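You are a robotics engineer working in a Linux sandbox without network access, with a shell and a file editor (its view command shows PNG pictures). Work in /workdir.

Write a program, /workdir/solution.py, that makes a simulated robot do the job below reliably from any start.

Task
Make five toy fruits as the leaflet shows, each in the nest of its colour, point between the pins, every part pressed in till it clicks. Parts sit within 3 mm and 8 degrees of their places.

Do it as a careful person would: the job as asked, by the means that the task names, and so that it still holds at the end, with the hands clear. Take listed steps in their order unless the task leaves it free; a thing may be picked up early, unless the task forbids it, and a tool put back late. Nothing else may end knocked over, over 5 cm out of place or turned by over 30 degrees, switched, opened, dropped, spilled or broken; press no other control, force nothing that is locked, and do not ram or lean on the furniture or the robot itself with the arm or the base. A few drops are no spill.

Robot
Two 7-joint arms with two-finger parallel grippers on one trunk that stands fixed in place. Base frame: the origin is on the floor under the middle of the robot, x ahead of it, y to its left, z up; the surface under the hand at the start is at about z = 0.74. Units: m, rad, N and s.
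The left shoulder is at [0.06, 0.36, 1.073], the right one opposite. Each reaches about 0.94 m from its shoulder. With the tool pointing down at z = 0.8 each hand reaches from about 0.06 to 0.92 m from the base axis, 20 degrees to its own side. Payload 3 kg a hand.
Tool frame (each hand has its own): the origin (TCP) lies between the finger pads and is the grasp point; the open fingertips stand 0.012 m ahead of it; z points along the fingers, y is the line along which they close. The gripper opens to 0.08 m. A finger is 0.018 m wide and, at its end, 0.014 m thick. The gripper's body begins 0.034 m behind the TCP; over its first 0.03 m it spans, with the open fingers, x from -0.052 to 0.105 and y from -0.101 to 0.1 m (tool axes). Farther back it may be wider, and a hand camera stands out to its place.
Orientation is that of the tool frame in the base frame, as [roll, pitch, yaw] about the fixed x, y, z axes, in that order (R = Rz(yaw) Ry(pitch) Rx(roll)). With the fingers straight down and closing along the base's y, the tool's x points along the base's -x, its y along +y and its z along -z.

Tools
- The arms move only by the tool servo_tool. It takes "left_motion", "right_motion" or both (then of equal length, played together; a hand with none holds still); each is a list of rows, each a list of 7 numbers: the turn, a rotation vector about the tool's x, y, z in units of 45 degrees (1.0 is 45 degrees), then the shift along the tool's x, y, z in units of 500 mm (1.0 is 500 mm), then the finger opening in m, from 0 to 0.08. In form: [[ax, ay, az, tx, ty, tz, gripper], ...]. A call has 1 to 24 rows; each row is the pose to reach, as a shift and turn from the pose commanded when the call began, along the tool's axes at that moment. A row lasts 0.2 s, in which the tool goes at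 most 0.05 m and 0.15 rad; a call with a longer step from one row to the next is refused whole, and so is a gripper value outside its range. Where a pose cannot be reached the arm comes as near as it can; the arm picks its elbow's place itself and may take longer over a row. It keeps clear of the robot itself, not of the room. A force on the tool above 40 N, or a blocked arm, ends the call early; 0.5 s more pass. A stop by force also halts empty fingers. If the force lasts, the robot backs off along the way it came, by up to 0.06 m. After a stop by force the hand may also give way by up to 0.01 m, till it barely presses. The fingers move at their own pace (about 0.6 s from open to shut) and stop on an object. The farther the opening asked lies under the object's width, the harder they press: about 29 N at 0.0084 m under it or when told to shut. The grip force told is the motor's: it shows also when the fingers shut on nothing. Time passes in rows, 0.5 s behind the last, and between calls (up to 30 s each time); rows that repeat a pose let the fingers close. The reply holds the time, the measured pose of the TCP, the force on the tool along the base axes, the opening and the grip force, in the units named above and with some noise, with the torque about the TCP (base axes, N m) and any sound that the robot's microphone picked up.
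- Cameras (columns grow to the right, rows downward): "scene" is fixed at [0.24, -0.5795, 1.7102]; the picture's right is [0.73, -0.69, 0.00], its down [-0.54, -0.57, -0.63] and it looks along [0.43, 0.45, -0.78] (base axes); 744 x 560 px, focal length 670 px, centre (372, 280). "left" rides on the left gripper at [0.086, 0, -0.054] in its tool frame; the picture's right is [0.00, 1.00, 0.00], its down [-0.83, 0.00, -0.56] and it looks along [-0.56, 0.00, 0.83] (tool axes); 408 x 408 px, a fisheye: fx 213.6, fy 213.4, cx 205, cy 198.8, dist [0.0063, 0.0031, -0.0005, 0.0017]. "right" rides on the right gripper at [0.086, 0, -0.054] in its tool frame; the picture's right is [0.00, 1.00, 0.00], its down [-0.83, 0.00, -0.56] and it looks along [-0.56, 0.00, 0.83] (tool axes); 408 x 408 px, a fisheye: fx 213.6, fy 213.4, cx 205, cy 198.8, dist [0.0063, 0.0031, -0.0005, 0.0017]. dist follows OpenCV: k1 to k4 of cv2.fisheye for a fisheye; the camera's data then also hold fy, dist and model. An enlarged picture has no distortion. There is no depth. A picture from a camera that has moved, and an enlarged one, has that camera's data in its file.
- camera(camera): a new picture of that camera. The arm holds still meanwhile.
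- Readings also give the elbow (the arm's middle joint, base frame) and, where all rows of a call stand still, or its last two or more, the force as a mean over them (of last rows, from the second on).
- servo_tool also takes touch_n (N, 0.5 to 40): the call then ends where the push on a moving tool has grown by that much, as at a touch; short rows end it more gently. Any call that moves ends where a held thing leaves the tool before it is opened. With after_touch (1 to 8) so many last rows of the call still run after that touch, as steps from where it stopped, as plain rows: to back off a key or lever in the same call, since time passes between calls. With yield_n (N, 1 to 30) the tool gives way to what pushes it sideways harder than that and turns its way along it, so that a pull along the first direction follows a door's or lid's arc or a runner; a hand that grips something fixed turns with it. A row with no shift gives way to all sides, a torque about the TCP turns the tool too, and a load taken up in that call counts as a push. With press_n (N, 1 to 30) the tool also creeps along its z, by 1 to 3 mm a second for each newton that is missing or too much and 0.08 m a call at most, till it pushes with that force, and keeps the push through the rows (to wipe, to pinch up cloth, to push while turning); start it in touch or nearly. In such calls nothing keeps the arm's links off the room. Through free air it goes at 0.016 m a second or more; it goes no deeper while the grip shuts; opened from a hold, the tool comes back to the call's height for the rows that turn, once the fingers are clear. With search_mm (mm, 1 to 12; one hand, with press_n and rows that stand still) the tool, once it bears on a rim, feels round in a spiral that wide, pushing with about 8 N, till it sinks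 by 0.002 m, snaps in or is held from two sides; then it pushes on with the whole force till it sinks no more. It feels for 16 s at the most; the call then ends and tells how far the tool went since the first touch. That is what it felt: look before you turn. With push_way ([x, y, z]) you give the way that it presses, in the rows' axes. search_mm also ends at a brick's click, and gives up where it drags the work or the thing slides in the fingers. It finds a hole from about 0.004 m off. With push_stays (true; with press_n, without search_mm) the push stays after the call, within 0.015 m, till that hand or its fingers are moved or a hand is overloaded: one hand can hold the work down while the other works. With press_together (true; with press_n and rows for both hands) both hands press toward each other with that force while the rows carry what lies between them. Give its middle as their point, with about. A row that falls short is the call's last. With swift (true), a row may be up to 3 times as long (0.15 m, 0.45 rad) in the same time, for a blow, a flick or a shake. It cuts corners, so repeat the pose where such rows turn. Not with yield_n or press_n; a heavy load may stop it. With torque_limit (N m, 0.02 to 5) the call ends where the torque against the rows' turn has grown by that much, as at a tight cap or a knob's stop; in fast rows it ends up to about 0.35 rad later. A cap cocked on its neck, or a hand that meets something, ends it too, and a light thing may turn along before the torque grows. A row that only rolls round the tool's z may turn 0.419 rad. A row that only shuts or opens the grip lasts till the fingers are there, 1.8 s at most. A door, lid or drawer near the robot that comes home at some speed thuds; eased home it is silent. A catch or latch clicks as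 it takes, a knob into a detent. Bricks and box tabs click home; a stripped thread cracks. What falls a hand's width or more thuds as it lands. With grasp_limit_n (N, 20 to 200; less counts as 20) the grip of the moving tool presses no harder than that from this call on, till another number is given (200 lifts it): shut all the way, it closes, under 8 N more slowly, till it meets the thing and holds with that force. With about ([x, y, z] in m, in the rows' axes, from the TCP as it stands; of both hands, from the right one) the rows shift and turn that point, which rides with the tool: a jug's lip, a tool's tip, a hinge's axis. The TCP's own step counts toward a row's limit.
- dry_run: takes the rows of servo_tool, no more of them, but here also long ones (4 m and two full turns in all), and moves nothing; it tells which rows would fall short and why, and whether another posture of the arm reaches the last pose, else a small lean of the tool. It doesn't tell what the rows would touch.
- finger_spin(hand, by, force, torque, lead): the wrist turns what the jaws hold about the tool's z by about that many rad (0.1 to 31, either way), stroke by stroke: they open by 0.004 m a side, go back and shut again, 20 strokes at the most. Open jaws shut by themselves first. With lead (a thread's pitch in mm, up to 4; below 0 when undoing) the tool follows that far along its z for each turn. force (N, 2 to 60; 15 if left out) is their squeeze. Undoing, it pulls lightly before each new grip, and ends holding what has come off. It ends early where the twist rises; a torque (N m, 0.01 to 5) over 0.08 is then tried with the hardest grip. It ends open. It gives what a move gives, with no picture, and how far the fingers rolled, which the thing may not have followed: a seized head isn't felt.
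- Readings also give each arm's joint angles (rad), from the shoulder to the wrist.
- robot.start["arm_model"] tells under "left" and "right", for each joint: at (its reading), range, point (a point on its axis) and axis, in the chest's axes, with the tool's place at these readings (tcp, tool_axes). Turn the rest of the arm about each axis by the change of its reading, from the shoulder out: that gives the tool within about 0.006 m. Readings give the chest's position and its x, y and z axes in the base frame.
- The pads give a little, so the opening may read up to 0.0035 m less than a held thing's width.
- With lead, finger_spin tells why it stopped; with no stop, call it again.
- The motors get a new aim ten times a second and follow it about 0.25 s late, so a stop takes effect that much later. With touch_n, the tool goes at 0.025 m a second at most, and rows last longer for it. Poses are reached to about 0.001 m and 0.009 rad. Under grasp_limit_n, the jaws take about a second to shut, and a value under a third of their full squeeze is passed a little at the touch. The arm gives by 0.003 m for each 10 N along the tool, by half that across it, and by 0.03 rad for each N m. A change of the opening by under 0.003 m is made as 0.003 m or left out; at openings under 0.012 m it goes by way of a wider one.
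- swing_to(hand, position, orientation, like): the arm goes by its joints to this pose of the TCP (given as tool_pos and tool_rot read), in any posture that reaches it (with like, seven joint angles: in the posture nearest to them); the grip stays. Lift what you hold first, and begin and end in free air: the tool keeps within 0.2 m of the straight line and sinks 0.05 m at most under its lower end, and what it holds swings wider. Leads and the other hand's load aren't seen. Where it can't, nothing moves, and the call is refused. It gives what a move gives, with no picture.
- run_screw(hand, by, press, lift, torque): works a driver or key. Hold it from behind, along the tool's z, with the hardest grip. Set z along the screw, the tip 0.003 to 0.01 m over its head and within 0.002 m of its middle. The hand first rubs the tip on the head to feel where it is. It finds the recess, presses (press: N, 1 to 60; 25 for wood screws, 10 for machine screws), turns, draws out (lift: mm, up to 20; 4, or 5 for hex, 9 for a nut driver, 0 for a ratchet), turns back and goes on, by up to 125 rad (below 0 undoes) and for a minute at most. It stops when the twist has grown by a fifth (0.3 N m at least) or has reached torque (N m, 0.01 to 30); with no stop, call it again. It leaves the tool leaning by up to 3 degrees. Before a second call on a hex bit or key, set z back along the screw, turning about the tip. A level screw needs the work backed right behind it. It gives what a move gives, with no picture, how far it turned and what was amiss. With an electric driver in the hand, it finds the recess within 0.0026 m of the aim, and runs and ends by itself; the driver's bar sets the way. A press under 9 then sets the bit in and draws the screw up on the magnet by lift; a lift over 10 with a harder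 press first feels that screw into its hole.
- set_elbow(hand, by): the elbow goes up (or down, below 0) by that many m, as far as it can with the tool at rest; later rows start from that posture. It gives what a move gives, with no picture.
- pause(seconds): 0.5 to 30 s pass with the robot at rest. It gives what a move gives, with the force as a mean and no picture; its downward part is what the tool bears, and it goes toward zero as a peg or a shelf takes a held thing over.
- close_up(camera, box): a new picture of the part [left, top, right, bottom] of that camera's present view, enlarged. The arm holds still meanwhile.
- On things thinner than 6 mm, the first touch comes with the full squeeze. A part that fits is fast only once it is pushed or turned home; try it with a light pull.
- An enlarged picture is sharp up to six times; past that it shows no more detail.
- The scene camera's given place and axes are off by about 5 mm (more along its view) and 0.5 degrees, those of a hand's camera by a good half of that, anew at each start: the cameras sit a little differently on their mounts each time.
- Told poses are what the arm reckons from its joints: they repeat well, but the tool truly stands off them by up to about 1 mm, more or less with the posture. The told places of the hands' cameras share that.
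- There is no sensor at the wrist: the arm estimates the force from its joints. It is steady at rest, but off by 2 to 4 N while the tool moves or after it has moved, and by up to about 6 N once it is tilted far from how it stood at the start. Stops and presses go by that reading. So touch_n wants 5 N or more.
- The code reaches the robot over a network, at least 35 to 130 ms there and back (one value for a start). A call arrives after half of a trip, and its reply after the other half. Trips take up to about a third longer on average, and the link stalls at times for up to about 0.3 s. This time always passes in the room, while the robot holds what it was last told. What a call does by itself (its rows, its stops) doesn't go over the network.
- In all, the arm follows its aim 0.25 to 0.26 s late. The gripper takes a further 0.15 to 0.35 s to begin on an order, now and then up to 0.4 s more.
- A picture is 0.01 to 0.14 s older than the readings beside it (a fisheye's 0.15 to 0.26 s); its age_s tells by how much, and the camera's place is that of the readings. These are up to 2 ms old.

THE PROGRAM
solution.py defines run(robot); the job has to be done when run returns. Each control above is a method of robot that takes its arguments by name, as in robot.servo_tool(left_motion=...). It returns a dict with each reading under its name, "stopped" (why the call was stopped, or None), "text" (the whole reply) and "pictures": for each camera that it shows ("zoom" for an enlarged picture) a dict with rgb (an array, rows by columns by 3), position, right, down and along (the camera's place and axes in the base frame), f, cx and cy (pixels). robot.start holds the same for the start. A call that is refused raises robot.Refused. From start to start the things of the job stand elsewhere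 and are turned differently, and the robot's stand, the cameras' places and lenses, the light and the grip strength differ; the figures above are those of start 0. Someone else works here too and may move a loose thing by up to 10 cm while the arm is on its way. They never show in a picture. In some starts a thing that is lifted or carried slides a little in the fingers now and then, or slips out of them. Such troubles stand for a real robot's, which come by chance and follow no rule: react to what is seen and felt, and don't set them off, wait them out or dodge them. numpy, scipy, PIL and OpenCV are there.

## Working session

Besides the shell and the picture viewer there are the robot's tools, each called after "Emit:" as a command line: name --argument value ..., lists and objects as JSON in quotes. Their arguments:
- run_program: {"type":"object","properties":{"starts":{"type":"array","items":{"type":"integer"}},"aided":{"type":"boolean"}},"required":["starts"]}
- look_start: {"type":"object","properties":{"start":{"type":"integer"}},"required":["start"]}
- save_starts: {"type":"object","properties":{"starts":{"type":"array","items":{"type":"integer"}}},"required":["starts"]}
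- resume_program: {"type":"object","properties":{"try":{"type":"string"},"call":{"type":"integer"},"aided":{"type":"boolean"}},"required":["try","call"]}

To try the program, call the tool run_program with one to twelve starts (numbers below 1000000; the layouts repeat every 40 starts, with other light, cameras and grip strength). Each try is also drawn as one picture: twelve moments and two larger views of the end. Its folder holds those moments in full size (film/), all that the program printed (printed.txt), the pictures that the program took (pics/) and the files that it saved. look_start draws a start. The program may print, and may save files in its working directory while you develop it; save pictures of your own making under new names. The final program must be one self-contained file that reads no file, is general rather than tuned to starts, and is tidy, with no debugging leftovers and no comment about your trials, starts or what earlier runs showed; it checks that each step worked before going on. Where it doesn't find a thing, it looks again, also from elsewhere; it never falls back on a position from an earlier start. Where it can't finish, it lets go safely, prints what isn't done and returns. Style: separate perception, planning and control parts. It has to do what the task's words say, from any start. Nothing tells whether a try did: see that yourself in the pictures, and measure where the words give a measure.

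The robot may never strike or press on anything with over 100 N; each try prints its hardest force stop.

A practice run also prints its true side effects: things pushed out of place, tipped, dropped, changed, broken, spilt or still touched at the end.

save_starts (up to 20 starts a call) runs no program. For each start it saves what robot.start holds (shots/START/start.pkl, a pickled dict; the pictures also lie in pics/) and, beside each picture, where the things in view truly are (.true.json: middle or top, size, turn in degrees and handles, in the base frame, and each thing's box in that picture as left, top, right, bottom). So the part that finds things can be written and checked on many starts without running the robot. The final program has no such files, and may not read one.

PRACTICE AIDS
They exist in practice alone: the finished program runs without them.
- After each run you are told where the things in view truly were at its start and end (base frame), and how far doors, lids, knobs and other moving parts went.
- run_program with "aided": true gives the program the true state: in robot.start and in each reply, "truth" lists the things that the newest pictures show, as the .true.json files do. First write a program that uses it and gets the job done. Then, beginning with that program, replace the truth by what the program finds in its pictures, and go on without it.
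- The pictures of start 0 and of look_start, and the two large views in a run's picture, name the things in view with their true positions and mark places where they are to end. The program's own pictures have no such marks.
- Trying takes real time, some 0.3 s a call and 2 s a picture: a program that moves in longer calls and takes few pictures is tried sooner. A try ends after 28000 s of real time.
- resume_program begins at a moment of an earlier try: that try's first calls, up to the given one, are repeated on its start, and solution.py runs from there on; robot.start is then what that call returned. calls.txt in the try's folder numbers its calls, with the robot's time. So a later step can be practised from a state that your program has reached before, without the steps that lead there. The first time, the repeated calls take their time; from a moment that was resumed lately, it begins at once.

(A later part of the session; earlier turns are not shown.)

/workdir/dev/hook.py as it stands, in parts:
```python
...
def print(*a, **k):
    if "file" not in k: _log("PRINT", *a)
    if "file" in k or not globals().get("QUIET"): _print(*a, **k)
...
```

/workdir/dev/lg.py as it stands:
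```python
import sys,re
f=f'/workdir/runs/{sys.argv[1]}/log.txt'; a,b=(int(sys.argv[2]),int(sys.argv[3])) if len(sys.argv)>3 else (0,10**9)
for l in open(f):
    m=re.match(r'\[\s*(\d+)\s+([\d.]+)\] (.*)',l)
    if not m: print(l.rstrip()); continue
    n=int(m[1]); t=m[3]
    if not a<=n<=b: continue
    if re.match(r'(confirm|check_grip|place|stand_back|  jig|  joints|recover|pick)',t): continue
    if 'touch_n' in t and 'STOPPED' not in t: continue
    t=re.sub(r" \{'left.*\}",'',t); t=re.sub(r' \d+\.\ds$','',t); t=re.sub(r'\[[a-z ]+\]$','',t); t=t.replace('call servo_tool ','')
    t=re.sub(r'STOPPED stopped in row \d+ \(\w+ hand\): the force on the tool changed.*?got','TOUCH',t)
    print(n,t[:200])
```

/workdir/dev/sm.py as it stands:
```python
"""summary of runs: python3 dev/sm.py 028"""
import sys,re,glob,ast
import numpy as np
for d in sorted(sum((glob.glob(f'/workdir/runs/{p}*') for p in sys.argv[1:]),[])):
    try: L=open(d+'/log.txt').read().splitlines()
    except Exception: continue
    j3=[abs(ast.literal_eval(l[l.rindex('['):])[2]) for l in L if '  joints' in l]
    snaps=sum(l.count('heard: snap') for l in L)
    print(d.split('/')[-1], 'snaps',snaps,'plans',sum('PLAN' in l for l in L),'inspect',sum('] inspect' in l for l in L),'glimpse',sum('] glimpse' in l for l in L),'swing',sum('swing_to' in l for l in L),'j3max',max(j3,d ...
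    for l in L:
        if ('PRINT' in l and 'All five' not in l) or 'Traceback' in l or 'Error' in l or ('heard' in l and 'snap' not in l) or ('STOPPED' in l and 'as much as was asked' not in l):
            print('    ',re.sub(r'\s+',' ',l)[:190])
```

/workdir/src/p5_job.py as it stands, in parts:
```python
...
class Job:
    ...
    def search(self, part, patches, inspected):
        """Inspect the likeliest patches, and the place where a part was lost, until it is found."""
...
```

Emit:
run_program --starts '[200,201,202,203,204,205,206,207,208,209]' --aided true

```text
start 200: the program ran to its end; ended at 2189 s after 1385 calls; force stops 0; side effects: none; picture: runs/079_start200/film.png
truly, at the start (base frame, m): orange back shell middle [0.614, 0.143, 0.752], turned -50.0 degrees; dark leaf sprig middle [0.813, -0.034, 0.758], turned -76.0 degrees; orange face shell middle [0.836, -0.474, 0.768], turned -118.0 degrees; yellow back shell middle [0.747, 0.11, 0.752], turned -90.0 degrees; dark leaf sprig middle [0.823, -0.094, 0.758], turned -87.0 degrees; yellow face shell middle [0.895, -0.51, 0.768], turned -63.0 degrees; red back shell middle [0.633, 0.086, 0.752], turned -5.0 degrees; dark leaf sprig middle [0.834, -0.156, 0.758], turned -78.0 degrees; red face shell middle [0.774, -0.461, 0.768], turned -88.0 degrees; purple back shell middle [0.719, 0.169, 0.752], turned 85.0 degrees; dark leaf sprig middle [0.844, -0.218, 0.758], turned -72.0 degrees; purple face shell middle [0.775, -0.529, 0.768], turned -148.0 degrees; green back shell middle [0.68, 0.123, 0.752], turned -135.0 degrees; dark leaf sprig middle [0.854, -0.278, 0.758], turned -83.0 degrees; green face shell middle [0.839, -0.537, 0.768], turned -83.0 degrees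; sprig rest middle [0.833, -0.156, 0.748], turned -80.0 degrees
truly, at the end (base frame, m): orange back shell middle [0.728, -0.06, 0.762], turned -90.0 degrees; dark leaf sprig middle [0.705, -0.06, 0.771], turned -88.0 degrees; orange face shell middle [0.728, -0.06, 0.78], turned -90.0 degrees; yellow back shell middle [0.728, -0.122, 0.762], turned -91.0 degrees; dark leaf sprig middle [0.705, -0.122, 0.771], turned -92.0 degrees; yellow face shell middle [0.728, -0.122, 0.78], turned -90.0 degrees; red back shell middle [0.728, -0.184, 0.762], turned -90.0 degrees; dark leaf sprig middle [0.705, -0.184, 0.771], turned -88.0 degrees; red face shell middle [0.728, -0.184, 0.78], turned -90.0 degrees; purple back shell middle [0.728, -0.246, 0.762], turned -92.0 degrees; dark leaf sprig middle [0.705, -0.246, 0.771], turned -91.0 degrees; purple face shell middle [0.728, -0.246, 0.78], turned -92.0 degrees; green back shell middle [0.728, -0.308, 0.762], turned -91.0 degrees; dark leaf sprig middle [0.705, -0.308, 0.771], turned -91.0 degrees; green face shell middle [0.728, -0.308, 0.78], turned -89.0 degrees; blender jug middle [0.665, 0.7, 0.776], turned -90.0 degrees
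calls 1385 time 2188.8 elbow -0.515 985

start 201: the program ran to its end; ended at 1502 s after 1044 calls; force stops 0; side effects: none; picture: runs/079_start201/film.png
truly, at the start (base frame, m): orange back shell middle [0.621, 0.127, 0.752], turned -55.0 degrees; dark leaf sprig middle [0.763, -0.051, 0.758], turned -80.0 degrees; orange face shell middle [0.778, -0.445, 0.768], turned -122.0 degrees; yellow back shell middle [0.751, 0.082, 0.752], turned -95.0 degrees; dark leaf sprig middle [0.769, -0.111, 0.758], turned -91.0 degrees; yellow face shell middle [0.834, -0.484, 0.768], turned -67.0 degrees; red back shell middle [0.636, 0.068, 0.752], turned -10.0 degrees; dark leaf sprig middle [0.776, -0.174, 0.758], turned -82.0 degrees; red face shell middle [0.716, -0.428, 0.768], turned -92.0 degrees; purple back shell middle [0.729, 0.143, 0.752], turned 80.0 degrees; dark leaf sprig middle [0.782, -0.236, 0.758], turned -76.0 degrees; purple face shell middle [0.713, -0.496, 0.768], turned -152.0 degrees; green back shell middle [0.685, 0.102, 0.752], turned -140.0 degrees; dark leaf sprig middle [0.788, -0.296, 0.758], turned -87.0 degrees; green face shell middle [0.777, -0.508, 0.768], turned -87.0 degrees; sprig rest middle [0.776, -0.173, 0.748], turned -84.0 degrees
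truly, at the end (base frame, m): orange back shell middle [0.678, -0.06, 0.762], turned -91.0 degrees; dark leaf sprig middle [0.655, -0.06, 0.771], turned -91.0 degrees; orange face shell middle [0.678, -0.06, 0.78], turned -92.0 degrees; yellow back shell middle [0.678, -0.122, 0.762], turned -90.0 degrees; dark leaf sprig middle [0.655, -0.123, 0.771], turned -88.0 degrees; yellow face shell middle [0.678, -0.122, 0.78], turned -90.0 degrees; dark leaf sprig middle [0.655, -0.184, 0.771], turned -91.0 degrees; red face shell middle [0.678, -0.184, 0.78], turned -90.0 degrees; purple back shell middle [0.678, -0.246, 0.762], turned -92.0 degrees; dark leaf sprig middle [0.655, -0.245, 0.771], turned -92.0 degrees; purple face shell middle [0.678, -0.246, 0.78], turned -92.0 degrees; green back shell middle [0.678, -0.308, 0.762], turned -90.0 degrees; dark leaf sprig middle [0.654, -0.308, 0.771], turned -92.0 degrees; green face shell middle [0.678, -0.308, 0.78], turned -91.0 degrees; blender jug middle [0.615, 0.7, 0.776], turned -90.0 degrees; peg board middle [0.767, -0.472, 0.756], turned -102.0 degrees
calls 1044 time 1501.7 elbow -0.523 989

start 202: the program ran to its end; ended at 1673 s after 1120 calls; force stops 1, the hardest at 40 N; side effects: none; picture: runs/079_start202/film.png
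truly, at the start (base frame, m): orange back shell middle [0.733, 0.192, 0.752], turned -66.0 degrees; dark leaf sprig middle [0.766, 0.026, 0.758], turned -80.0 degrees; orange face shell middle [0.644, -0.43, 0.768], turned -115.0 degrees; yellow back shell middle [0.852, 0.123, 0.752], turned -106.0 degrees; dark leaf sprig middle [0.772, -0.034, 0.758], turned -91.0 degrees; yellow face shell middle [0.705, -0.462, 0.768], turned -60.0 degrees; red back shell middle [0.736, 0.131, 0.752], turned -21.0 degrees; dark leaf sprig middle [0.779, -0.097, 0.758], turned -82.0 degrees; red face shell middle [0.58, -0.421, 0.768], turned -85.0 degrees; purple back shell middle [0.841, 0.187, 0.752], turned 69.0 degrees; dark leaf sprig middle [0.786, -0.159, 0.758], turned -76.0 degrees; purple face shell middle [0.586, -0.489, 0.768], turned -145.0 degrees; green back shell middle [0.791, 0.154, 0.752], turned -151.0 degrees; dark leaf sprig middle [0.792, -0.22, 0.758], turned -87.0 degrees; green face shell middle [0.651, -0.493, 0.768], turned -80.0 degrees; sprig rest middle [0.779, -0.097, 0.748], turned -84.0 degrees
truly, at the end (base frame, m): orange back shell middle [0.678, -0.01, 0.762], turned -90.0 degrees; dark leaf sprig middle [0.655, -0.01, 0.771], turned -89.0 degrees; orange face shell middle [0.678, -0.01, 0.78], turned -90.0 degrees; yellow back shell middle [0.678, -0.072, 0.762], turned -90.0 degrees; dark leaf sprig middle [0.655, -0.072, 0.771], turned -91.0 degrees; yellow face shell middle [0.678, -0.072, 0.78], turned -90.0 degrees; red back shell middle [0.678, -0.134, 0.762], turned -91.0 degrees; dark leaf sprig middle [0.655, -0.134, 0.771], turned -91.0 degrees; red face shell middle [0.678, -0.134, 0.78], turned -91.0 degrees; purple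 back shell middle [0.678, -0.196, 0.762], turned -91.0 degrees; dark leaf sprig middle [0.655, -0.196, 0.771], turned -89.0 degrees; purple face shell middle [0.678, -0.196, 0.78], turned -90.0 degrees; green back shell middle [0.678, -0.258, 0.762], turned -90.0 degrees; dark leaf sprig middle [0.655, -0.258, 0.771], turned -90.0 degrees; green face shell middle [0.678, -0.258, 0.78], turned -93.0 degrees; peg board middle [0.636, -0.46, 0.756], turned -95.0 degrees
calls 1120 time 1672.5 elbow -0.4649 989

start 203: the program ran to its end; ended at 1740 s after 1097 calls; force stops 1, the hardest at 40 N; side effects: none; picture: runs/079_start203/film.png
truly, at the start (base frame, m): orange back shell middle [0.657, 0.139, 0.752], turned -70.0 degrees; dark leaf sprig middle [0.778, -0.061, 0.758], turned -87.0 degrees; orange face shell middle [0.831, -0.408, 0.768], turned -97.0 degrees; yellow back shell middle [0.771, 0.064, 0.752], turned -110.0 degrees; dark leaf sprig middle [0.777, -0.122, 0.758], turned -98.0 degrees; yellow face shell middle [0.899, -0.42, 0.768], turned -42.0 degrees; red back shell middle [0.656, 0.079, 0.752], turned -25.0 degrees; dark leaf sprig middle [0.775, -0.185, 0.758], turned -89.0 degrees; red face shell middle [0.768, -0.418, 0.768], turned -67.0 degrees; purple back shell middle [0.765, 0.128, 0.752], turned 65.0 degrees; dark leaf sprig middle [0.774, -0.248, 0.758], turned -83.0 degrees; purple face shell middle [0.794, -0.481, 0.768], turned -127.0 degrees; green back shell middle [0.712, 0.099, 0.752], turned -155.0 degrees; dark leaf sprig middle [0.772, -0.308, 0.758], turned -94.0 degrees; green face shell middle [0.857, -0.466, 0.768], turned -62.0 degrees; sprig rest middle [0.775, -0.185, 0.748],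 turned -91.0 degrees
truly, at the end (base frame, m): orange back shell middle [0.678, -0.06, 0.762], turned -90.0 degrees; dark leaf sprig middle [0.655, -0.06, 0.771], turned -91.0 degrees; orange face shell middle [0.678, -0.06, 0.78], turned -90.0 degrees; yellow back shell middle [0.678, -0.122, 0.762], turned -90.0 degrees; dark leaf sprig middle [0.655, -0.122, 0.771], turned -90.0 degrees; yellow face shell middle [0.678, -0.122, 0.78], turned -90.0 degrees; red back shell middle [0.678, -0.184, 0.762], turned -88.0 degrees; dark leaf sprig middle [0.655, -0.185, 0.771], turned -88.0 degrees; red face shell middle [0.678, -0.184, 0.78], turned -88.0 degrees; purple back shell middle [0.678, -0.246, 0.762], turned -87.0 degrees; dark leaf sprig middle [0.655, -0.247, 0.771], turned -86.0 degrees; purple face shell middle [0.678, -0.246, 0.78], turned -87.0 degrees; green back shell middle [0.678, -0.308, 0.762], turned -92.0 degrees; dark leaf sprig middle [0.655, -0.307, 0.771], turned -93.0 degrees; green face shell middle [0.678, -0.308, 0.78], turned -91.0 degrees; blender jug middle [0.615, 0.7, 0.776], turned -90.0 degrees
calls 1097 time 1739.8 elbow -0.455 734

start 204: the program ran to its end; ended at 2104 s after 1351 calls; force stops 0; side effects: none; picture: runs/079_start204/film.png
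truly, at the start (base frame, m): orange back shell middle [0.645, 0.177, 0.752], turned -78.0 degrees; dark leaf sprig middle [0.783, -0.041, 0.758], turned -88.0 degrees; orange face shell middle [0.621, -0.379, 0.768], turned -134.0 degrees; yellow back shell middle [0.747, 0.086, 0.752], turned -118.0 degrees; dark leaf sprig middle [0.782, -0.101, 0.758], turned -99.0 degrees; yellow face shell middle [0.668, -0.43, 0.768], turned -79.0 degrees; red back shell middle [0.636, 0.117, 0.752], turned -33.0 degrees; dark leaf sprig middle [0.78, -0.164, 0.758], turned -90.0 degrees; red face shell middle [0.564, -0.35, 0.768], turned -104.0 degrees; purple back shell middle [0.75, 0.151, 0.752], turned 57.0 degrees; dark leaf sprig middle [0.778, -0.227, 0.758], turned -84.0 degrees; purple face shell middle [0.547, -0.416, 0.768], turned -164.0 degrees; green back shell middle [0.694, 0.129, 0.752], turned -163.0 degrees; dark leaf sprig middle [0.776, -0.288, 0.758], turned -95.0 degrees; green face shell middle [0.607, -0.441, 0.768], turned -99.0 degrees; peg board middle [0.605, -0.404, 0.756], turned -114.0 degrees
truly, at the end (base frame, m): orange back shell middle [0.678, -0.01, 0.762], turned -93.0 degrees; dark leaf sprig middle [0.655, -0.009, 0.771], turned -92.0 degrees; orange face shell middle [0.678, -0.01, 0.78], turned -95.0 degrees; yellow back shell middle [0.678, -0.072, 0.762], turned -88.0 degrees; dark leaf sprig middle [0.655, -0.073, 0.771], turned -89.0 degrees; yellow face shell middle [0.678, -0.072, 0.78], turned -89.0 degrees; red back shell middle [0.678, -0.134, 0.762], turned -93.0 degrees; dark leaf sprig middle [0.655, -0.133, 0.771], turned -93.0 degrees; red face shell middle [0.678, -0.134, 0.78], turned -94.0 degrees; purple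 back shell middle [0.678, -0.196, 0.762], turned -91.0 degrees; dark leaf sprig middle [0.655, -0.196, 0.771], turned -89.0 degrees; purple face shell middle [0.678, -0.196, 0.78], turned -91.0 degrees; green back shell middle [0.678, -0.258, 0.762], turned -90.0 degrees; dark leaf sprig middle [0.655, -0.259, 0.771], turned -87.0 degrees; green face shell middle [0.678, -0.258, 0.78], turned -89.0 degrees; peg board middle [0.607, -0.401, 0.756], turned -114.0 degrees
calls 1351 time 2104.0 elbow -0.536 1195

start 205: the program ran to its end; ended at 1618 s after 1033 calls; force stops 1, the hardest at 40 N; side effects: none; picture: runs/079_start205/film.png
truly, at the start (base frame, m): orange back shell middle [0.515, 0.118, 0.752], turned -35.0 degrees; dark leaf sprig middle [0.788, -0.04, 0.758], turned -75.0 degrees; orange face shell middle [0.733, -0.412, 0.768], turned -94.0 degrees; yellow back shell middle [0.652, 0.122, 0.752], turned -75.0 degrees; dark leaf sprig middle [0.8, -0.099, 0.758], turned -86.0 degrees; yellow face shell middle [0.802, -0.42, 0.768], turned -39.0 degrees; red back shell middle [0.549, 0.069, 0.752], turned 10.0 degrees; dark leaf sprig middle [0.813, -0.161, 0.758], turned -77.0 degrees; red face shell middle [0.671, -0.426, 0.768], turned -64.0 degrees; purple back shell middle [0.609, 0.171, 0.752], turned 100.0 degrees; dark leaf sprig middle [0.825, -0.223, 0.758], turned -71.0 degrees; purple face shell middle [0.7, -0.487, 0.768], turned -124.0 degrees; green back shell middle [0.584, 0.117, 0.752], turned -120.0 degrees; dark leaf sprig middle [0.837, -0.282, 0.758], turned -82.0 degrees; green face shell middle [0.762, -0.468, 0.768], turned -59.0 degrees; sprig rest middle [0.813, -0.161, 0.748], turned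 -79.0 degrees
truly, at the end (base frame, m): orange back shell middle [0.678, -0.01, 0.762], turned -91.0 degrees; dark leaf sprig middle [0.655, -0.009, 0.771], turned -93.0 degrees; orange face shell middle [0.678, -0.01, 0.78], turned -92.0 degrees; yellow back shell middle [0.678, -0.072, 0.762], turned -89.0 degrees; dark leaf sprig middle [0.655, -0.073, 0.771], turned -88.0 degrees; yellow face shell middle [0.678, -0.072, 0.78], turned -91.0 degrees; red back shell middle [0.678, -0.134, 0.762], turned -90.0 degrees; dark leaf sprig middle [0.655, -0.134, 0.771], turned -91.0 degrees; red face shell middle [0.678, -0.134, 0.78], turned -90.0 degrees; purple back shell middle [0.678, -0.196, 0.762], turned -92.0 degrees; dark leaf sprig middle [0.655, -0.196, 0.771], turned -90.0 degrees; purple face shell middle [0.678, -0.196, 0.78], turned -91.0 degrees; green back shell middle [0.678, -0.258, 0.762], turned -89.0 degrees; dark leaf sprig middle [0.655, -0.258, 0.771], turned -90.0 degrees; green face shell middle [0.678, -0.258, 0.78], turned -89.0 degrees; peg board middle [0.737, -0.441, 0.756], turned -74.0 degrees
calls 1033 time 1617.6 elbow -0.488 743

start 206: the program ran to its end; ended at 2089 s after 1285 calls; force stops 0; side effects: none; picture: runs/079_start206/film.png
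truly, at the start (base frame, m): orange back shell middle [0.555, 0.185, 0.752], turned -35.0 degrees; dark leaf sprig middle [0.729, -0.034, 0.758], turned -84.0 degrees; orange face shell middle [0.698, -0.387, 0.768], turned -122.0 degrees; yellow back shell middle [0.692, 0.186, 0.752], turned -75.0 degrees; dark leaf sprig middle [0.731, -0.094, 0.758], turned -95.0 degrees; yellow face shell middle [0.755, -0.427, 0.768], turned -67.0 degrees; red back shell middle [0.588, 0.134, 0.752], turned 10.0 degrees; dark leaf sprig middle [0.734, -0.157, 0.758], turned -86.0 degrees; red face shell middle [0.637, -0.369, 0.768], turned -92.0 degrees; purple back shell middle [0.65, 0.236, 0.752], turned 100.0 degrees; dark leaf sprig middle [0.736, -0.22, 0.758], turned -80.0 degrees; purple face shell middle [0.633, -0.437, 0.768], turned -152.0 degrees; green back shell middle [0.623, 0.182, 0.752], turned -120.0 degrees; dark leaf sprig middle [0.739, -0.281, 0.758], turned -91.0 degrees; green face shell middle [0.697, -0.45, 0.768], turned -87.0 degrees; sprig rest middle [0.734, -0.157, 0.748], turned -88.0 degrees
truly, at the end (base frame, m): orange back shell middle [0.628, -0.01, 0.762], turned -96.0 degrees; dark leaf sprig middle [0.605, -0.008, 0.771], turned -93.0 degrees; orange face shell middle [0.628, -0.01, 0.78], turned -93.0 degrees; yellow back shell middle [0.628, -0.072, 0.762], turned -91.0 degrees; dark leaf sprig middle [0.605, -0.072, 0.771], turned -91.0 degrees; yellow face shell middle [0.628, -0.072, 0.78], turned -88.0 degrees; red back shell middle [0.628, -0.134, 0.762], turned -92.0 degrees; dark leaf sprig middle [0.605, -0.133, 0.771], turned -91.0 degrees; red face shell middle [0.628, -0.134, 0.78], turned -91.0 degrees; purple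 back shell middle [0.628, -0.196, 0.762], turned -90.0 degrees; dark leaf sprig middle [0.605, -0.196, 0.771], turned -91.0 degrees; purple face shell middle [0.628, -0.196, 0.78], turned -90.0 degrees; green back shell middle [0.628, -0.258, 0.762], turned -90.0 degrees; dark leaf sprig middle [0.605, -0.258, 0.771], turned -91.0 degrees; green face shell middle [0.628, -0.258, 0.78], turned -89.0 degrees; peg board middle [0.685, -0.415, 0.756], turned -102.0 degrees
calls 1285 time 2089.4 elbow -0.527 1215

start 207: the program ran to its end; ended at 2663 s after 1485 calls; force stops 1, the hardest at 50 N; side effects: none; picture: runs/079_start207/film.png
truly, at the start (base frame, m): orange back shell middle [0.506, 0.132, 0.752], turned -79.0 degrees; dark leaf sprig middle [0.779, -0.048, 0.758], turned -93.0 degrees; orange face shell middle [0.632, -0.484, 0.768], turned -130.0 degrees; yellow back shell middle [0.607, 0.039, 0.752], turned -119.0 degrees; dark leaf sprig middle [0.771, -0.108, 0.758], turned -104.0 degrees; yellow face shell middle [0.683, -0.531, 0.768], turned -75.0 degrees; red back shell middle [0.496, 0.072, 0.752], turned -34.0 degrees; dark leaf sprig middle [0.763, -0.171, 0.758], turned -95.0 degrees; red face shell middle [0.573, -0.459, 0.768], turned -100.0 degrees; purple back shell middle [0.611, 0.104, 0.752], turned 56.0 degrees; dark leaf sprig middle [0.755, -0.233, 0.758], turned -89.0 degrees; purple face shell middle [0.561, -0.526, 0.768], turned -160.0 degrees; green back shell middle [0.554, 0.083, 0.752], turned -164.0 degrees; dark leaf sprig middle [0.747, -0.293, 0.758], turned -100.0 degrees; green face shell middle [0.622, -0.546, 0.768], turned -95.0 degrees; small steel tray middle [0.552, 0.087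, 0.747], turned -14.0 degrees
truly, at the end (base frame, m): orange back shell middle [0.628, -0.11, 0.762], turned -88.0 degrees; dark leaf sprig middle [0.605, -0.111, 0.771], turned -89.0 degrees; orange face shell middle [0.628, -0.11, 0.78], turned -92.0 degrees; yellow back shell middle [0.432, 0.003, 0.751], turned -63.0 degrees; dark leaf sprig middle [0.41, -0.009, 0.747], turned -63.0 degrees; yellow face shell middle [0.532, -0.193, 0.748], turned 29.0 degrees; red back shell middle [0.628, -0.234, 0.762], turned -90.0 degrees; dark leaf sprig middle [0.605, -0.234, 0.771], turned -90.0 degrees; red face shell middle [0.628, -0.234, 0.78], turned -91.0 degrees; purple back shell middle [0.628, -0.296, 0.762], turned -90.0 degrees; dark leaf sprig middle [0.605, -0.296, 0.771], turned -93.0 degrees; purple face shell middle [0.628, -0.296, 0.78], turned -90.0 degrees; green back shell middle [0.628, -0.358, 0.762], turned -90.0 degrees; dark leaf sprig middle [0.605, -0.358, 0.771], turned -92.0 degrees; green face shell middle [0.628, -0.358, 0.78], turned -90.0 degrees; peg board middle [0.618, -0.509, 0.756], turned -110.0 degrees
calls 1485 time 2663.3 elbow -0.6219 1032

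start 208: the program ran to its end; ended at 1940 s after 1299 calls; force stops 0; side effects: none; picture: runs/079_start208/film.png
truly, at the start (base frame, m): orange back shell middle [0.578, 0.181, 0.752], turned -52.0 degrees; dark leaf sprig middle [0.747, -0.056, 0.758], turned -86.0 degrees; orange face shell middle [0.655, -0.436, 0.768], turned -122.0 degrees; yellow back shell middle [0.71, 0.144, 0.752], turned -92.0 degrees; dark leaf sprig middle [0.748, -0.116, 0.758], turned -97.0 degrees; yellow face shell middle [0.711, -0.476, 0.768], turned -67.0 degrees; red back shell middle [0.596, 0.123, 0.752], turned -7.0 degrees; dark leaf sprig middle [0.748, -0.18, 0.758], turned -88.0 degrees; red face shell middle [0.593, -0.419, 0.768], turned -92.0 degrees; purple back shell middle [0.684, 0.203, 0.752], turned 83.0 degrees; dark leaf sprig middle [0.749, -0.243, 0.758], turned -82.0 degrees; purple face shell middle [0.589, -0.487, 0.768], turned -152.0 degrees; green back shell middle [0.643, 0.159, 0.752], turned -137.0 degrees; dark leaf sprig middle [0.749, -0.303, 0.758], turned -93.0 degrees; green face shell middle [0.653, -0.499, 0.768], turned -87.0 degrees; small steel tray middle [0.639, 0.161, 0.747], turned 13.0 degrees
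truly, at the end (base frame, m): orange back shell middle [0.628, -0.01, 0.762], turned -89.0 degrees; dark leaf sprig middle [0.605, -0.011, 0.771], turned -88.0 degrees; orange face shell middle [0.628, -0.01, 0.78], turned -90.0 degrees; yellow back shell middle [0.628, -0.072, 0.762], turned -90.0 degrees; dark leaf sprig middle [0.605, -0.072, 0.771], turned -90.0 degrees; yellow face shell middle [0.628, -0.072, 0.78], turned -89.0 degrees; red back shell middle [0.628, -0.134, 0.762], turned -91.0 degrees; dark leaf sprig middle [0.605, -0.134, 0.771], turned -90.0 degrees; red face shell middle [0.628, -0.134, 0.78], turned -88.0 degrees; purple back shell middle [0.628, -0.196, 0.762], turned -87.0 degrees; dark leaf sprig middle [0.605, -0.197, 0.771], turned -88.0 degrees; purple face shell middle [0.628, -0.196, 0.78], turned -88.0 degrees; green back shell middle [0.628, -0.258, 0.762], turned -89.0 degrees; dark leaf sprig middle [0.605, -0.258, 0.771], turned -90.0 degrees; green face shell middle [0.628, -0.258, 0.78], turned -90.0 degrees; peg board middle [0.644, -0.467, 0.756], turned -102.0 degrees
calls 1299 time 1940.1 elbow -0.4901 1275

start 209: the program ran to its end; ended at 2140 s after 1408 calls; force stops 0; side effects: none; picture: runs/079_start209/film.png
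truly, at the start (base frame, m): orange back shell middle [0.587, 0.171, 0.752], turned -32.0 degrees; dark leaf sprig middle [0.864, -0.053, 0.758], turned -86.0 degrees; orange face shell middle [0.706, -0.389, 0.768], turned -106.0 degrees; yellow back shell middle [0.724, 0.182, 0.752], turned -72.0 degrees; dark leaf sprig middle [0.864, -0.113, 0.758], turned -97.0 degrees; yellow face shell middle [0.771, -0.412, 0.768], turned -51.0 degrees; red back shell middle [0.624, 0.123, 0.752], turned 13.0 degrees; dark leaf sprig middle [0.864, -0.176, 0.758], turned -88.0 degrees; red face shell middle [0.642, -0.39, 0.768], turned -76.0 degrees; purple back shell middle [0.679, 0.228, 0.752], turned 103.0 degrees; dark leaf sprig middle [0.864, -0.239, 0.758], turned -82.0 degrees; purple face shell middle [0.658, -0.456, 0.768], turned -136.0 degrees; green back shell middle [0.656, 0.173, 0.752], turned -117.0 degrees; dark leaf sprig middle [0.864, -0.3, 0.758], turned -93.0 degrees; green face shell middle [0.723, -0.45, 0.768], turned -71.0 degrees; small steel tray middle [0.651, 0.173, 0.747], turned 33.0 degrees
truly, at the end (base frame, m): orange back shell middle [0.728, -0.01, 0.762], turned -88.0 degrees; dark leaf sprig middle [0.705, -0.011, 0.771], turned -88.0 degrees; orange face shell middle [0.728, -0.01, 0.78], turned -89.0 degrees; yellow back shell middle [0.728, -0.072, 0.762], turned -87.0 degrees; dark leaf sprig middle [0.705, -0.073, 0.771], turned -87.0 degrees; yellow face shell middle [0.728, -0.072, 0.78], turned -85.0 degrees; red back shell middle [0.728, -0.134, 0.762], turned -91.0 degrees; dark leaf sprig middle [0.705, -0.134, 0.771], turned -91.0 degrees; red face shell middle [0.728, -0.134, 0.78], turned -90.0 degrees;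 purple back shell middle [0.728, -0.196, 0.762], turned -89.0 degrees; dark leaf sprig middle [0.705, -0.197, 0.771], turned -89.0 degrees; purple face shell middle [0.728, -0.196, 0.78], turned -91.0 degrees; green back shell middle [0.728, -0.258, 0.762], turned -92.0 degrees; dark leaf sprig middle [0.705, -0.257, 0.771], turned -91.0 degrees; green face shell middle [0.728, -0.258, 0.78], turned -91.0 degrees; peg board middle [0.702, -0.42, 0.756], turned -85.0 degrees
calls 1408 time 2139.9 elbow -0.449 1094
```

```bash
cd /workdir; python3 dev/dr.py 079 4 8 | cut -c1-420; python3 dev/sm.py 079 | grep -v -E "slipped out|left the tool|heard: thud" | cut -c1-220; grep -c REFUSED runs/079*/log.txt; grep -l Gimbal runs/079*/printed.txt
```

```text
start200 1073 ok 5 1102:z-1/l2 TIP_5>s(85) met | 1110:z-2/l0 TIP_-5>s(112) met | 1119:z-2/l0 EXTR0>t(111) met | 1129:z-2/l3 EXTR0>t(110) push | 1150:z-1/l1 TIP_0>s(13) ok
start204 114 ?? 1 158:z30/l33 DEEP5>s(90) ok
start204 520 ok 8 561:z4/l179 DEEP-180>o(195) met | 574:z4/l179 DEEP175>o(211) met | 584:z4/l179 DEEP-180>o(224) met | 596:z4/l179 DEEP175>o(246) push | 616:z4/l179 DEEP-180>o(148) ok | 658:z16/l1 DEEP0>s(1) ok | 682:z31/l0 DEEP0>s(0) ok | 704:z32/l0 DEEP0>s(0) ok
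start204 758 ok 7 798:z3/l179 DEEP-180>o(186) met | 810:z3/l179 DEEP-180>o(215) met | 822:z4/l179 DEEP-180>o(215) met | 834:z4/l176 DEEP175>o(251) push | 854:z4/l179 DEEP-180>o(138) met | 866:z4/l179 DEEP-180>o(160) ok | 908:z16/l1 DEEP0>s(6) ok
start206 367 ok 7 408:z-0/l179 DEEP170>o(231) met | 418:z-0/l178 DEEP-180>t(254) met | 428:z-1/l178 DEEP-180>o(249) met | 438:z-1/l178 DEEP-180>t(267) push | 459:z-1/l178 DEEP-180>o(149) ok | 500:z16/l1 DEEP0>s(5) ok | 528:z32/l0 DEEP0>s(0) ok
start206 605 ?? 5 642:z30/l22 DEEP5>s(53) miss | 657:z30/l22 DEEP0>s(64) - | 670:z31/l39 EXTR25>t(85) ok | 688:z16/l1 DEEP0>s(1) ok | 711:z32/l1 DEEP0>s(0) ok
start207 708 ?? 18 738:z29/l145 DEEP165>o(273) met | 750:z28/l144 DEEP155>o(298) met | 760:z28/l144 EXTR-160>t(311) - | 773:z29/l145 DEEP175>o(257) miss! | 829:z27/l28 EXTR20>t(80) - | 841:z26/l29 EXTR20>t(69) ok | 870:z8/l30 EDGE15>s(43) miss | 883:z8/l31 EDGE15>s(70) miss
start208 430 ok 6 469:z29/l4 DEEP0>s(5) ok | 494:z32/l0 DEEP0>s(0) ok | 517:z32/l0 DEEP0>s(0) ok | 537:z32/l0 DEEP0>s(0) ok | 561:z32/l0 DEEP0>s(0) ok | 581:z32/l0 DEEP0>s(0) ok
start208 627 ok 6 668:z20/l1 DEEP0>s(42) ok | 700:z31/l1 DEEP0>s(1) ok | 719:z32/l1 DEEP0>s(0) ok | 741:z31/l0 DEEP0>s(0) ok | 764:z32/l0 DEEP0>s(0) ok | 788:z32/l1 DEEP0>s(1) ok
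start209 498 ok 5 536:z21/l1 DEEP25>s(34) ok | 565:z32/l1 DEEP0>s(0) ok | 586:z32/l0 DEEP0>s(0) ok | 610:z32/l0 DEEP0>s(0) ok | 632:z32/l0 DEEP0>s(0) ok
start209 1066 ?? 2 1095:z7/l29 TIP_-25>s(55) slip | 1136:z17/l163 DEEP-165>o(139) ok
start209 1151 ok 4 1188:z16/l180 DEEP-180>o(133) ok | 1232:z-0/l1 TIP_0>s(1) ok | 1253:z33/l0 TIP_0>s(0) - | 1257:z33/l2 TIP_0>s(1) ok
{'ok': 68, 'moves': 161, '??': 4}
('DEEP_HOLD', 'other', 'down') {'ok': 12, 'met': 12, 'miss!': 1}
('DEEP_HOLD', 'seat', 'up') {'ok': 61, 'shift': 1, 'miss': 1}
('DEEP_HOLD', 'table', 'down') {'met': 1}
('DEEP_HOLD', 'table', 'up') {'ok': 2}
('EDGE_HOLD', 'seat', 'up') {'miss': 6}
('EXTRA', 'table', 'up') {'met': 1, 'ok': 3, 'miss!': 1, 'miss': 3}
('STALK_HOLD', 'table', 'up') {'ok': 1}
('TIP_HOLD', 'seat', 'up') {'ok': 36, 'met': 3, 'shift': 1, 'shift!': 1, 'slip': 1}
('TIP_HOLD', 'table', 'up') {'ok': 1}
079_start200 snaps 15 plans 34 inspect 16 glimpse 28 swing 4 j3max 0.717 [1385 2188.8] END cpu 235.367989962
     [1108 1668.1] PRINT Trouble: the fingers met something beside the red face shell
     [1117 1687.2] PRINT Trouble: the fingers met something beside the red face shell
     [1127 1711.2] PRINT Trouble: the fingers met something beside the red face shell
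079_start201 snaps 15 plans 24 inspect 9 glimpse 20 swing 1 j3max 0.597 [1044 1501.7] END cpu 160.127272496
     [ 134 138.7] PRINT Trouble: the orange back shell has shifted in the fingers
079_start202 snaps 15 plans 25 inspect 11 glimpse 20 swing 1 j3max 0.475 [1120 1672.5] END cpu 172.736790318
     [ 443 632.4] call servo_tool {'press_n': 16} STOPPED stopped in row 3 (right hand): the force on the tool passed its limit at 40 N (the readings are from after the stop); the commanded pose 
079_start203 snaps 15 plans 28 inspect 10 glimpse 16 swing 4 j3max 0.541 [1097 1739.8] END cpu 166.245702313
     [ 862 1329.7] PRINT Trouble: the red face shell has shifted in the fingers
     [1041 1635.4] call servo_tool {} STOPPED stopped in row 2 (right hand): the force on the tool passed its limit at 40 N (the readings are from after the stop); the commanded pose is now the m
     [1046 1641.7] PRINT Trouble: the green face shell has shifted in the fingers
079_start204 snaps 15 plans 41 inspect 11 glimpse 18 swing 9 j3max 1.056 [1351 2104.0] END cpu 213.599312352
     [ 572 786.2] PRINT Trouble: the fingers met something beside the red back shell
     [ 582 806.9] PRINT Trouble: the fingers met something beside the red back shell
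     [ 594 829.5] PRINT Trouble: the fingers met something beside the red back shell
     [ 808 1202.0] PRINT Trouble: the fingers met something beside the purple back shell
     [ 820 1224.7] PRINT Trouble: the fingers met something beside the purple back shell
     [ 832 1251.6] PRINT Trouble: the fingers met something beside the purple back shell
     [ 864 1326.2] PRINT Trouble: the fingers met something beside the purple back shell
079_start205 snaps 15 plans 27 inspect 7 glimpse 16 swing 4 j3max 0.663 [1033 1617.6] END cpu 136.14118372
     [ 844 1267.9] call servo_tool {} STOPPED stopped in row 1 (right hand): the force on the tool passed its limit at 40 N (the readings are from after the stop); the commanded pose is now the m
     [ 845 1269.2] PRINT Trouble: the fingers missed the red face shell
079_start206 snaps 15 plans 36 inspect 12 glimpse 20 swing 9 j3max 0.833 [1285 2089.4] END cpu 204.592846523
     [ 416 572.6] PRINT Trouble: the fingers met something beside the purple back shell
     [ 426 595.3] PRINT Trouble: the fingers met something beside the purple back shell
     [ 436 615.0] PRINT Trouble: the fingers met something beside the purple back shell
     [ 655 1037.9] PRINT Trouble: the fingers missed the green back shell
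     [1203 1920.8] PRINT Trouble: the fingers met something beside the green face shell
079_start207 snaps 14 plans 57 inspect 18 glimpse 18 swing 5 j3max 2.608 [1485 2663.3] END cpu 328.050520948
     [ 748 1097.8] PRINT Trouble: the fingers met something beside the yellow face shell
     [ 758 1121.6] PRINT Trouble: the fingers met something beside the yellow face shell
     [ 784 1193.3] call servo_tool {} STOPPED stopped in row 1 (right hand): the force on the tool passed its limit at 50 N (the readings are from after the stop); the commanded pose is now the m
     [ 785 1194.9] call servo_tool {} ['heard: pop'] [0.5, -4.1, 4.8] [0.6027, -0.221, 0.7791] 0.0408
     [ 785 1194.9] PRINT Trouble: the fingers missed the yellow face shell
     [ 881 1418.4] PRINT Trouble: the fingers missed the sprig
     [ 895 1451.4] PRINT Trouble: the fingers missed the sprig
     [ 908 1483.8] PRINT Trouble: the fingers missed the sprig
     [ 920 1513.6] PRINT Trouble: the fingers missed the sprig
     [ 936 1551.4] PRINT Trouble: the fingers missed the sprig
     [ 952 1591.3] PRINT Trouble: the fingers missed the sprig
     [ 964 1624.6] PRINT Trouble: the fingers missed the sprig
     [1011 1730.8] PRINT Trouble: the fingers missed the sprig
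     [1025 1763.0] PRINT Trouble: the fingers missed the sprig
     [1272 2140.8] PRINT Trouble: the fingers missed the sprig
     [1284 2168.6] PRINT Trouble: the fingers missed the sprig
     [1298 2200.3] PRINT Trouble: the fingers missed the sprig
     [1310 2228.2] PRINT Trouble: the fingers missed the sprig
     [1331 2285.9] PRINT Trouble: the fingers missed the sprig
     [1362 2365.9] PRINT Trouble: the fingers missed the sprig
     [1374 2394.4] PRINT Trouble: the fingers missed the sprig
     [1388 2430.5] PRINT Trouble: the fingers missed the sprig
     [1443 2558.1] PRINT Trouble: the fingers missed the sprig
     [1457 2591.1] PRINT Trouble: the fingers missed the sprig
     [1471 2624.7] PRINT Trouble: the fingers missed the sprig
     [1481 2651.6] PRINT Trouble: the fingers missed the sprig
     [1483 2658.3] PRINT Not done: yellow sprig, yellow face
079_start208 snaps 15 plans 37 inspect 7 glimpse 16 swing 4 j3max 0.668 [1299 1940.1] END cpu 159.59341234
079_start209 snaps 15 plans 37 inspect 10 glimpse 23 swing 14 j3max 0.642 [1408 2139.9] END cpu 181.149306951
     [1337 2025.9] PRINT Trouble: the fingers met something beside the purple face shell
runs/079_start200/log.txt:0
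runs/079_start201/log.txt:0
runs/079_start202/log.txt:0
runs/079_start203/log.txt:0
runs/079_start204/log.txt:0
runs/079_start205/log.txt:0
runs/079_start206/log.txt:0
runs/079_start207/log.txt:0
runs/079_start208/log.txt:0
runs/079_start209/log.txt:0
```

```bash
cd /workdir && python3 dev/lg.py 079_start202 425 450 | cut -c1-330; echo; python3 dev/lg.py 079_start207 700 880 | grep -v -E "joints|glimpse|find1 (back|face|sprig) (orange|red|purple|green)" | cut -c1-200 | head -90
```

```text
429    {}  ['heard: snap'] [1.3, -2.3, 0.5] [0.6751, -0.1343, 0.7771] 0.0328
435   find1 back red q0.93 (676.0,-134.3,769.5) h-0.6 l1.2 ERR [ 1.6 -0.3  7.5] yaw 0.4 
435 advance back red
435 press_home red back shell red
437   find1 back red q0.95 (675.8,-134.2,769.7) h-0.6 l1.4 ERR [ 1.4 -0.2  7.6] yaw 0.4 
443    {'press_n': 16} STOPPED stopped in row 3 (right hand): the force on the tool passed its limit at 40 N (the readings are from after the stop); the commanded pose is now the measured one [] [0.8, -1.
444    {'press_n': 23}  [] [-8.8, -5.7, 23.4] [0.6762, -0.1329, 0.7831] 0.0185
445    {'press_n': 30}  [] [-12.0, -6.8, 30.3] [0.6762, -0.1327, 0.7831] 0.0185
447 advance back purple
447 survey 
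447 glimpse   

700   find1 face yellow q0.96 (679.5,-532.5,760.3) h15.1 l0.9 ERR [ 0.  -0.6 -7.7] yaw 0.1 
706   grip d[ 0.7  0.  10.9] r[  0.1 180.   -0.4] 0.0328
708    call pause {'seconds': 0.5}  [] [1.3, -1.0, 0.7] [0.626, -0.1726, 0.8281] 0.0448
708 DROP yellow face shell (626.0,-172.6,828.1) h179.7 l179.4
709 PRINT Trouble: the yellow face shell slipped out of the fingers
710    call pause {'seconds': 1.5}  [] [1.2, -1.0, 0.7] [0.626, -0.1726, 0.8281] 0.0
710 advance face yellow
710 survey 
720   find1 back yellow q0.43 (618.6,-197.4,748.6) h51.9 l11.0 ERR [ 12.8   7.4 -13.1] yaw -109.1 
731   find1 back yellow q0.48 (613.8,-228.5,753.1) h81.6 l21.0 ERR [  6.3 -23.   -7.1] yaw -79.4 
731 inspect yellow face shell 
738   find3 face yellow q0.65 (608.5,-205.5,768.8) h-9.3 l145.2 ERR [ 3.6 -4.1  6.2] yaw -170.3 
738 PLAN yellow face shell at (608.5,-205.5,768.8) h-9.3 l145.2: right DEEP_HOLD az-42 p165 F -> other hand cost 273 risk 149
743   find1 face yellow q0.73 (608.4,-205.4,768.4) h-9.6 l144.3 ERR [ 3.5 -3.9  5.7] yaw -170.6 
748    {'touch_n': 7} TOUCH [] [0.6, -0.8, 2.0] [0.6239, -0.2091, 0.7966] 0.0428
748 PRINT Trouble: the fingers met something beside the yellow face shell
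749    call pause {'seconds': 1.5}  [] [0.3, -0.9, 2.0] [0.6239, -0.2091, 0.7966] 0.0428
750 advance face yellow
750 PLAN yellow face shell at (608.4,-205.4,768.4) h-9.6 l144.3: right DEEP_HOLD az-42 p155 F -> other hand cost 298 risk 153
753   find1 face yellow q0.78 (608.8,-205.5,768.1) h-8.7 l144.2 ERR [ 3.9 -3.9  5.4] yaw -169.7 
758    {'touch_n': 7} TOUCH [] [1.3, -0.9, 1.9] [0.6314, -0.206, 0.7968] 0.0428
758 PRINT Trouble: the fingers met something beside the yellow face shell
759    call pause {'seconds': 1.5}  [] [0.3, -1.1, 3.2] [0.6317, -0.206, 0.7969] 0.0428
760 advance face yellow
760 PLAN yellow face shell at (608.8,-205.5,768.1) h-8.7 l144.2: right EXTRA az66 p-160  -> table cost 311 risk 82
764   find1 face yellow q0.44 (598.8,-182.8,752.3) h-9.1 l146.2 ERR [ -6.   18.7 -10.4] yaw -170.1 
764 advance face yellow
764 inspect yellow face shell 
773   find3 face yellow q0.62 (608.7,-206.2,769.3) h-11.1 l145.0 ERR [ 3.8 -4.8  6.5] yaw -172.1 
773 PLAN yellow face shell at (608.7,-206.2,769.3) h-11.1 l145.0: right DEEP_HOLD az42 p175 F -> other hand cost 257 risk 137
778   find1 face yellow q0.84 (608.7,-205.9,767.8) h-9.7 l145.8 ERR [ 3.8 -4.4  5.2] yaw -170.7 
783    {'touch_n': 7} TOUCH [] [-2.1, -3.3, 2.3] [0.6123, -0.2137, 0.7779] 0.0392
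784    {} STOPPED stopped in row 1 (right hand): the force on the tool passed its limit at 50 N (the readings are from after the stop); the commanded pose is now the measured one [] [-2.9, -5.1, 2.2] 
785    {}  ['heard: pop'] [0.5, -4.1, 4.8] [0.6027, -0.221, 0.7791] 0.0408
785 PRINT Trouble: the fingers missed the yellow face shell
786    call pause {'seconds': 1.5}  [] [1.2, -4.2, 4.7] [0.6027, -0.221, 0.7788] 0.0408
787 press_home orange face shell orange
791   groove (625.7,-110.5,771.4) h-1.7 l0.1 -> (625.7,-110.5,771.4) h-1.7 l0.1 ERR [ 1.3 -0.6 -8.6] yaw 0.3 
797    {'press_n': 16}  [] [-5.0, -2.4, 15.7] [0.6265, -0.1107, 0.8004] 0.0
798    {'press_n': 23}  [] [-6.8, -2.3, 23.2] [0.6265, -0.1107, 0.8004] 0.0
799    {'press_n': 30}  [] [-9.6, -3.7, 29.6] [0.6265, -0.1106, 0.8003] 0.0
801 press_home sprig yellow
804   find1 sprig leaf q0.38 (609.9,-170.4,759.6) h-11.9 l6.5 ERR [ 5.3 -0.3 -7.5] yaw -11.9 
804 advance sprig yellow
806 inspect sprig 
813   find3 sprig leaf q0.80 (605.5,-170.5,767.2) h-6.1 l28.5 ERR [ 0.9 -0.4  0.1] yaw -6.1 
813 push yellow face shell
813   STROKE right (612.5,-203.0,783.9) h-80.0 l180.0 slide [-74.   0.   0.]
821 inspect yellow face shell 
829   find3 face yellow q0.84 (530.6,-191.3,757.1) h-61.1 l179.2 ERR [ 0.3 -1.5  9.1] yaw 179.9 
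829 advance sprig yellow
829 PLAN sprig at (605.5,-170.5,767.2) h-6.1 l28.5: right EXTRA az36.5 p20  -> table cost 80 risk 29
832   find1 sprig leaf q0.48 (612.8,-156.7,765.4) h-36.6 l27.5 ERR [-0.7 -0.4  0.4] yaw 7.4 
832 advance sprig yellow
833 inspect sprig 
841   find3 sprig leaf q0.86 (613.2,-157.5,765.5) h-51.6 l28.8 ERR [-0.2 -1.   0.3] yaw -7.6 
841 PLAN sprig at (613.2,-157.5,765.5) h-51.6 l28.8: right EXTRA az36.5 p20  -> table cost 69 risk 20
845   find1 sprig leaf q0.89 (613.0,-157.6,765.9) h-51.9 l29.2 ERR [-0.4 -1.1  0.7] yaw -7.9 
852   grip d[-15.1   7.1   4.4] r[-50.5 153.   -9.1] 0.0088
852 set_down right 
855    {'touch_n': 6} TOUCH [] [0.3, -0.6, 0.4] [0.3962, -0.0464, 0.7556] 0.0088
859   find1 sprig leaf q0.49 (400.1,-32.4,746.2) h5.7 l2.5 ERR [ 0.5 -0.5 -0.9] yaw 1.7 
859 advance sprig yellow
860 inspect sprig 
870   find3 sprig leaf q0.66 (400.1,-32.7,747.6) h4.0 l30.3 ERR [ 0.6 -0.8  0.3] yaw -0.0 
870 PLAN sprig at (400.1,-32.7,747.6) h4.0 l30.3: right EDGE_HOLD az0 p15  -> seat cost 43 risk 31
874   find1 sprig leaf q0.82 (399.4,-32.4,748.1) h5.0 l30.8 ERR [-0.1 -0.5  0.8] yaw 1.0 
879    {'touch_n': 7} TOUCH [] [0.9, -2.7, 0.4] [0.3802, -0.0341, 0.7543] 0.042
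```

```bash
cd /workdir && grep -l "heard: pop" runs/0[4-7]*/log.txt | tr '\n' ' '; cat > dev/risk.py <<'EOF'
import re,glob,sys
rows=[]
for f in sorted(sum((glob.glob(f'/workdir/runs/{p}*/log.txt') for p in sys.argv[1:]),[])):
    L=open(f).read().splitlines()
    for i,l in enumerate(L):
        m=re.search(r'PLAN (.*) at \(([-\d.]+),([-\d.]+),([-\d.]+)\) h([-\d.]+) l([-\d.]+): (\w+) (\w+) az([-\d.]+) p(-?\d+) F? -> (\w+).* cost (\d+) risk (\d+)',l)
        if not m or 'shell' not in m[1] or int(m[13])<30: continue
        j=i+1
        while j<len(L) and '] advance' not in L[j]: j+=1
        seg='\n'.join(L[i:j]); t=re.search(r'Trouble:? (.*)',seg)
        res='push' if re.search('STROKE [lr]',seg) else '-' if '] pick' not in seg else 'ok' if not t or 'DROP' in seg else 'met' if 'met some' in t[1] else 'miss' if 'missed' in t[1] else 'slip' if re.search('slipped|left the tool',t[1]) else 'shift' if 'shifted' in t[1] else t[1][:25]
        if 'passed its limit' in seg: res+='!'
        rows.append((int(m[13]),f.split('/')[-2],l[1:5],m[1],f'z{float(m[4])-740:.0f} l{m[6]}',m[8],m[9],m[10],m[11],res))
for r in sorted(rows): print(*r)
EOF
python3 dev/risk.py 079
```

```text
runs/041_start15/log.txt runs/044_start18/log.txt runs/045_start3/log.txt runs/074_start257/log.txt runs/079_start207/log.txt 30 079_start204 1192 purple face shell z18 l35.4 TIP_HOLD -22 -15 seat ok
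30 079_start209 1339 purple face shell z18 l36.9 TIP_HOLD 22 -15 seat ok
31 079_start202  198 orange face shell z19 l34.8 TIP_HOLD 22 -5 seat ok
31 079_start204  455 yellow back shell z28 l12.7 DEEP_HOLD 42 -10 table ok
31 079_start206  190 orange face shell z18 l34.5 TIP_HOLD 22 -5 seat ok
31 079_start206 1122 purple face shell z19 l35.6 TIP_HOLD 22 -10 seat ok
31 079_start208  193 orange face shell z19 l34.3 TIP_HOLD 22 -5 seat ok
33 079_start209 1327 purple face shell z18 l36.5 TIP_HOLD 22 -5 seat met
34 079_start200  980 yellow face shell z18 l0.5 TIP_HOLD -22 -25 seat ok
35 079_start206  670 green back shell z31 l39.1 EXTRA 66 25 table ok
35 079_start209 1095 red face shell z7 l28.6 TIP_HOLD 12 -25 seat slip
36 079_start204  216 orange back shell z30 l35.0 EXTRA 90 -30 table ok
37 079_start208 1158 red face shell z19 l36.9 TIP_HOLD 42 -5 table ok
38 079_start208  668 purple back shell z20 l0.6 DEEP_HOLD -22 0 seat ok
42 079_start206  438 purple back shell z-1 l178.2 DEEP_HOLD 0 -180 table push
44 079_start201  380 red back shell z20 l17.5 EXTRA 66 0 table ok
45 079_start206  642 green back shell z30 l21.5 DEEP_HOLD 22 5 seat miss
51 079_start208  870 green back shell z16 l0.5 DEEP_HOLD -22 0 seat ok
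52 079_start206  657 green back shell z30 l21.6 DEEP_HOLD 0 0 seat -
54 079_start205  847 red face shell z-1 l0.9 EXTRA 90 0 table -
56 079_start203  689 yellow face shell z19 l0.1 TIP_HOLD -22 -15 seat ok
56 079_start205  850 red face shell z-1 l1.6 TIP_HOLD 22 5 seat ok
63 079_start203 1030 green face shell z32 l5.3 TIP_HOLD 0 0 seat -
65 079_start200 1129 red face shell z-2 l3.3 EXTRA 66 0 table push
65 079_start201 1007 green face shell z30 l4.4 TIP_HOLD 12 0 seat ok
66 079_start200 1119 red face shell z-2 l0.4 EXTRA 90 0 table met
66 079_start204  798 purple back shell z3 l178.9 DEEP_HOLD 42 -180 other met
66 079_start204  822 purple back shell z4 l179.0 DEEP_HOLD 42 -180 other met
75 079_start204  561 red back shell z4 l179.2 DEEP_HOLD -42 -180 other met
76 079_start204  596 red back shell z4 l178.7 DEEP_HOLD -42 175 other push
78 079_start203 1033 green face shell z31 l5.0 TIP_HOLD 0 0 seat shift!
79 079_start204  584 red back shell z4 l179.4 DEEP_HOLD -42 -180 other met
81 079_start200 1102 red face shell z-1 l1.7 TIP_HOLD 22 5 seat met
81 079_start204  834 purple back shell z4 l175.7 DEEP_HOLD 42 175 other push
82 079_start207  760 yellow face shell z28 l144.2 EXTRA 66 -160 table -
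83 079_start200 1110 red face shell z-2 l0.5 TIP_HOLD 22 -5 seat met
86 079_start204  158 orange back shell z30 l33.3 DEEP_HOLD 22 5 seat ok
91 079_start204  574 red back shell z4 l179.4 DEEP_HOLD 42 175 other met
93 079_start206  594 green back shell z31 l31.7 DEEP_HOLD -22 0 seat slip
95 079_start204  810 purple back shell z3 l179.2 DEEP_HOLD -42 -180 other met
104 079_start206  428 purple back shell z-1 l178.4 DEEP_HOLD 42 -180 other met
111 079_start206  408 purple back shell z-0 l178.7 DEEP_HOLD 42 170 other met
130 079_start203  730 yellow face shell z28 l166.3 DEEP_HOLD 42 -175 other ok
137 079_start207  773 yellow face shell z29 l145.0 DEEP_HOLD 42 175 other miss!
149 079_start207  738 yellow face shell z29 l145.2 DEEP_HOLD -42 165 other met
153 079_start207  750 yellow face shell z28 l144.3 DEEP_HOLD -42 155 other met
```

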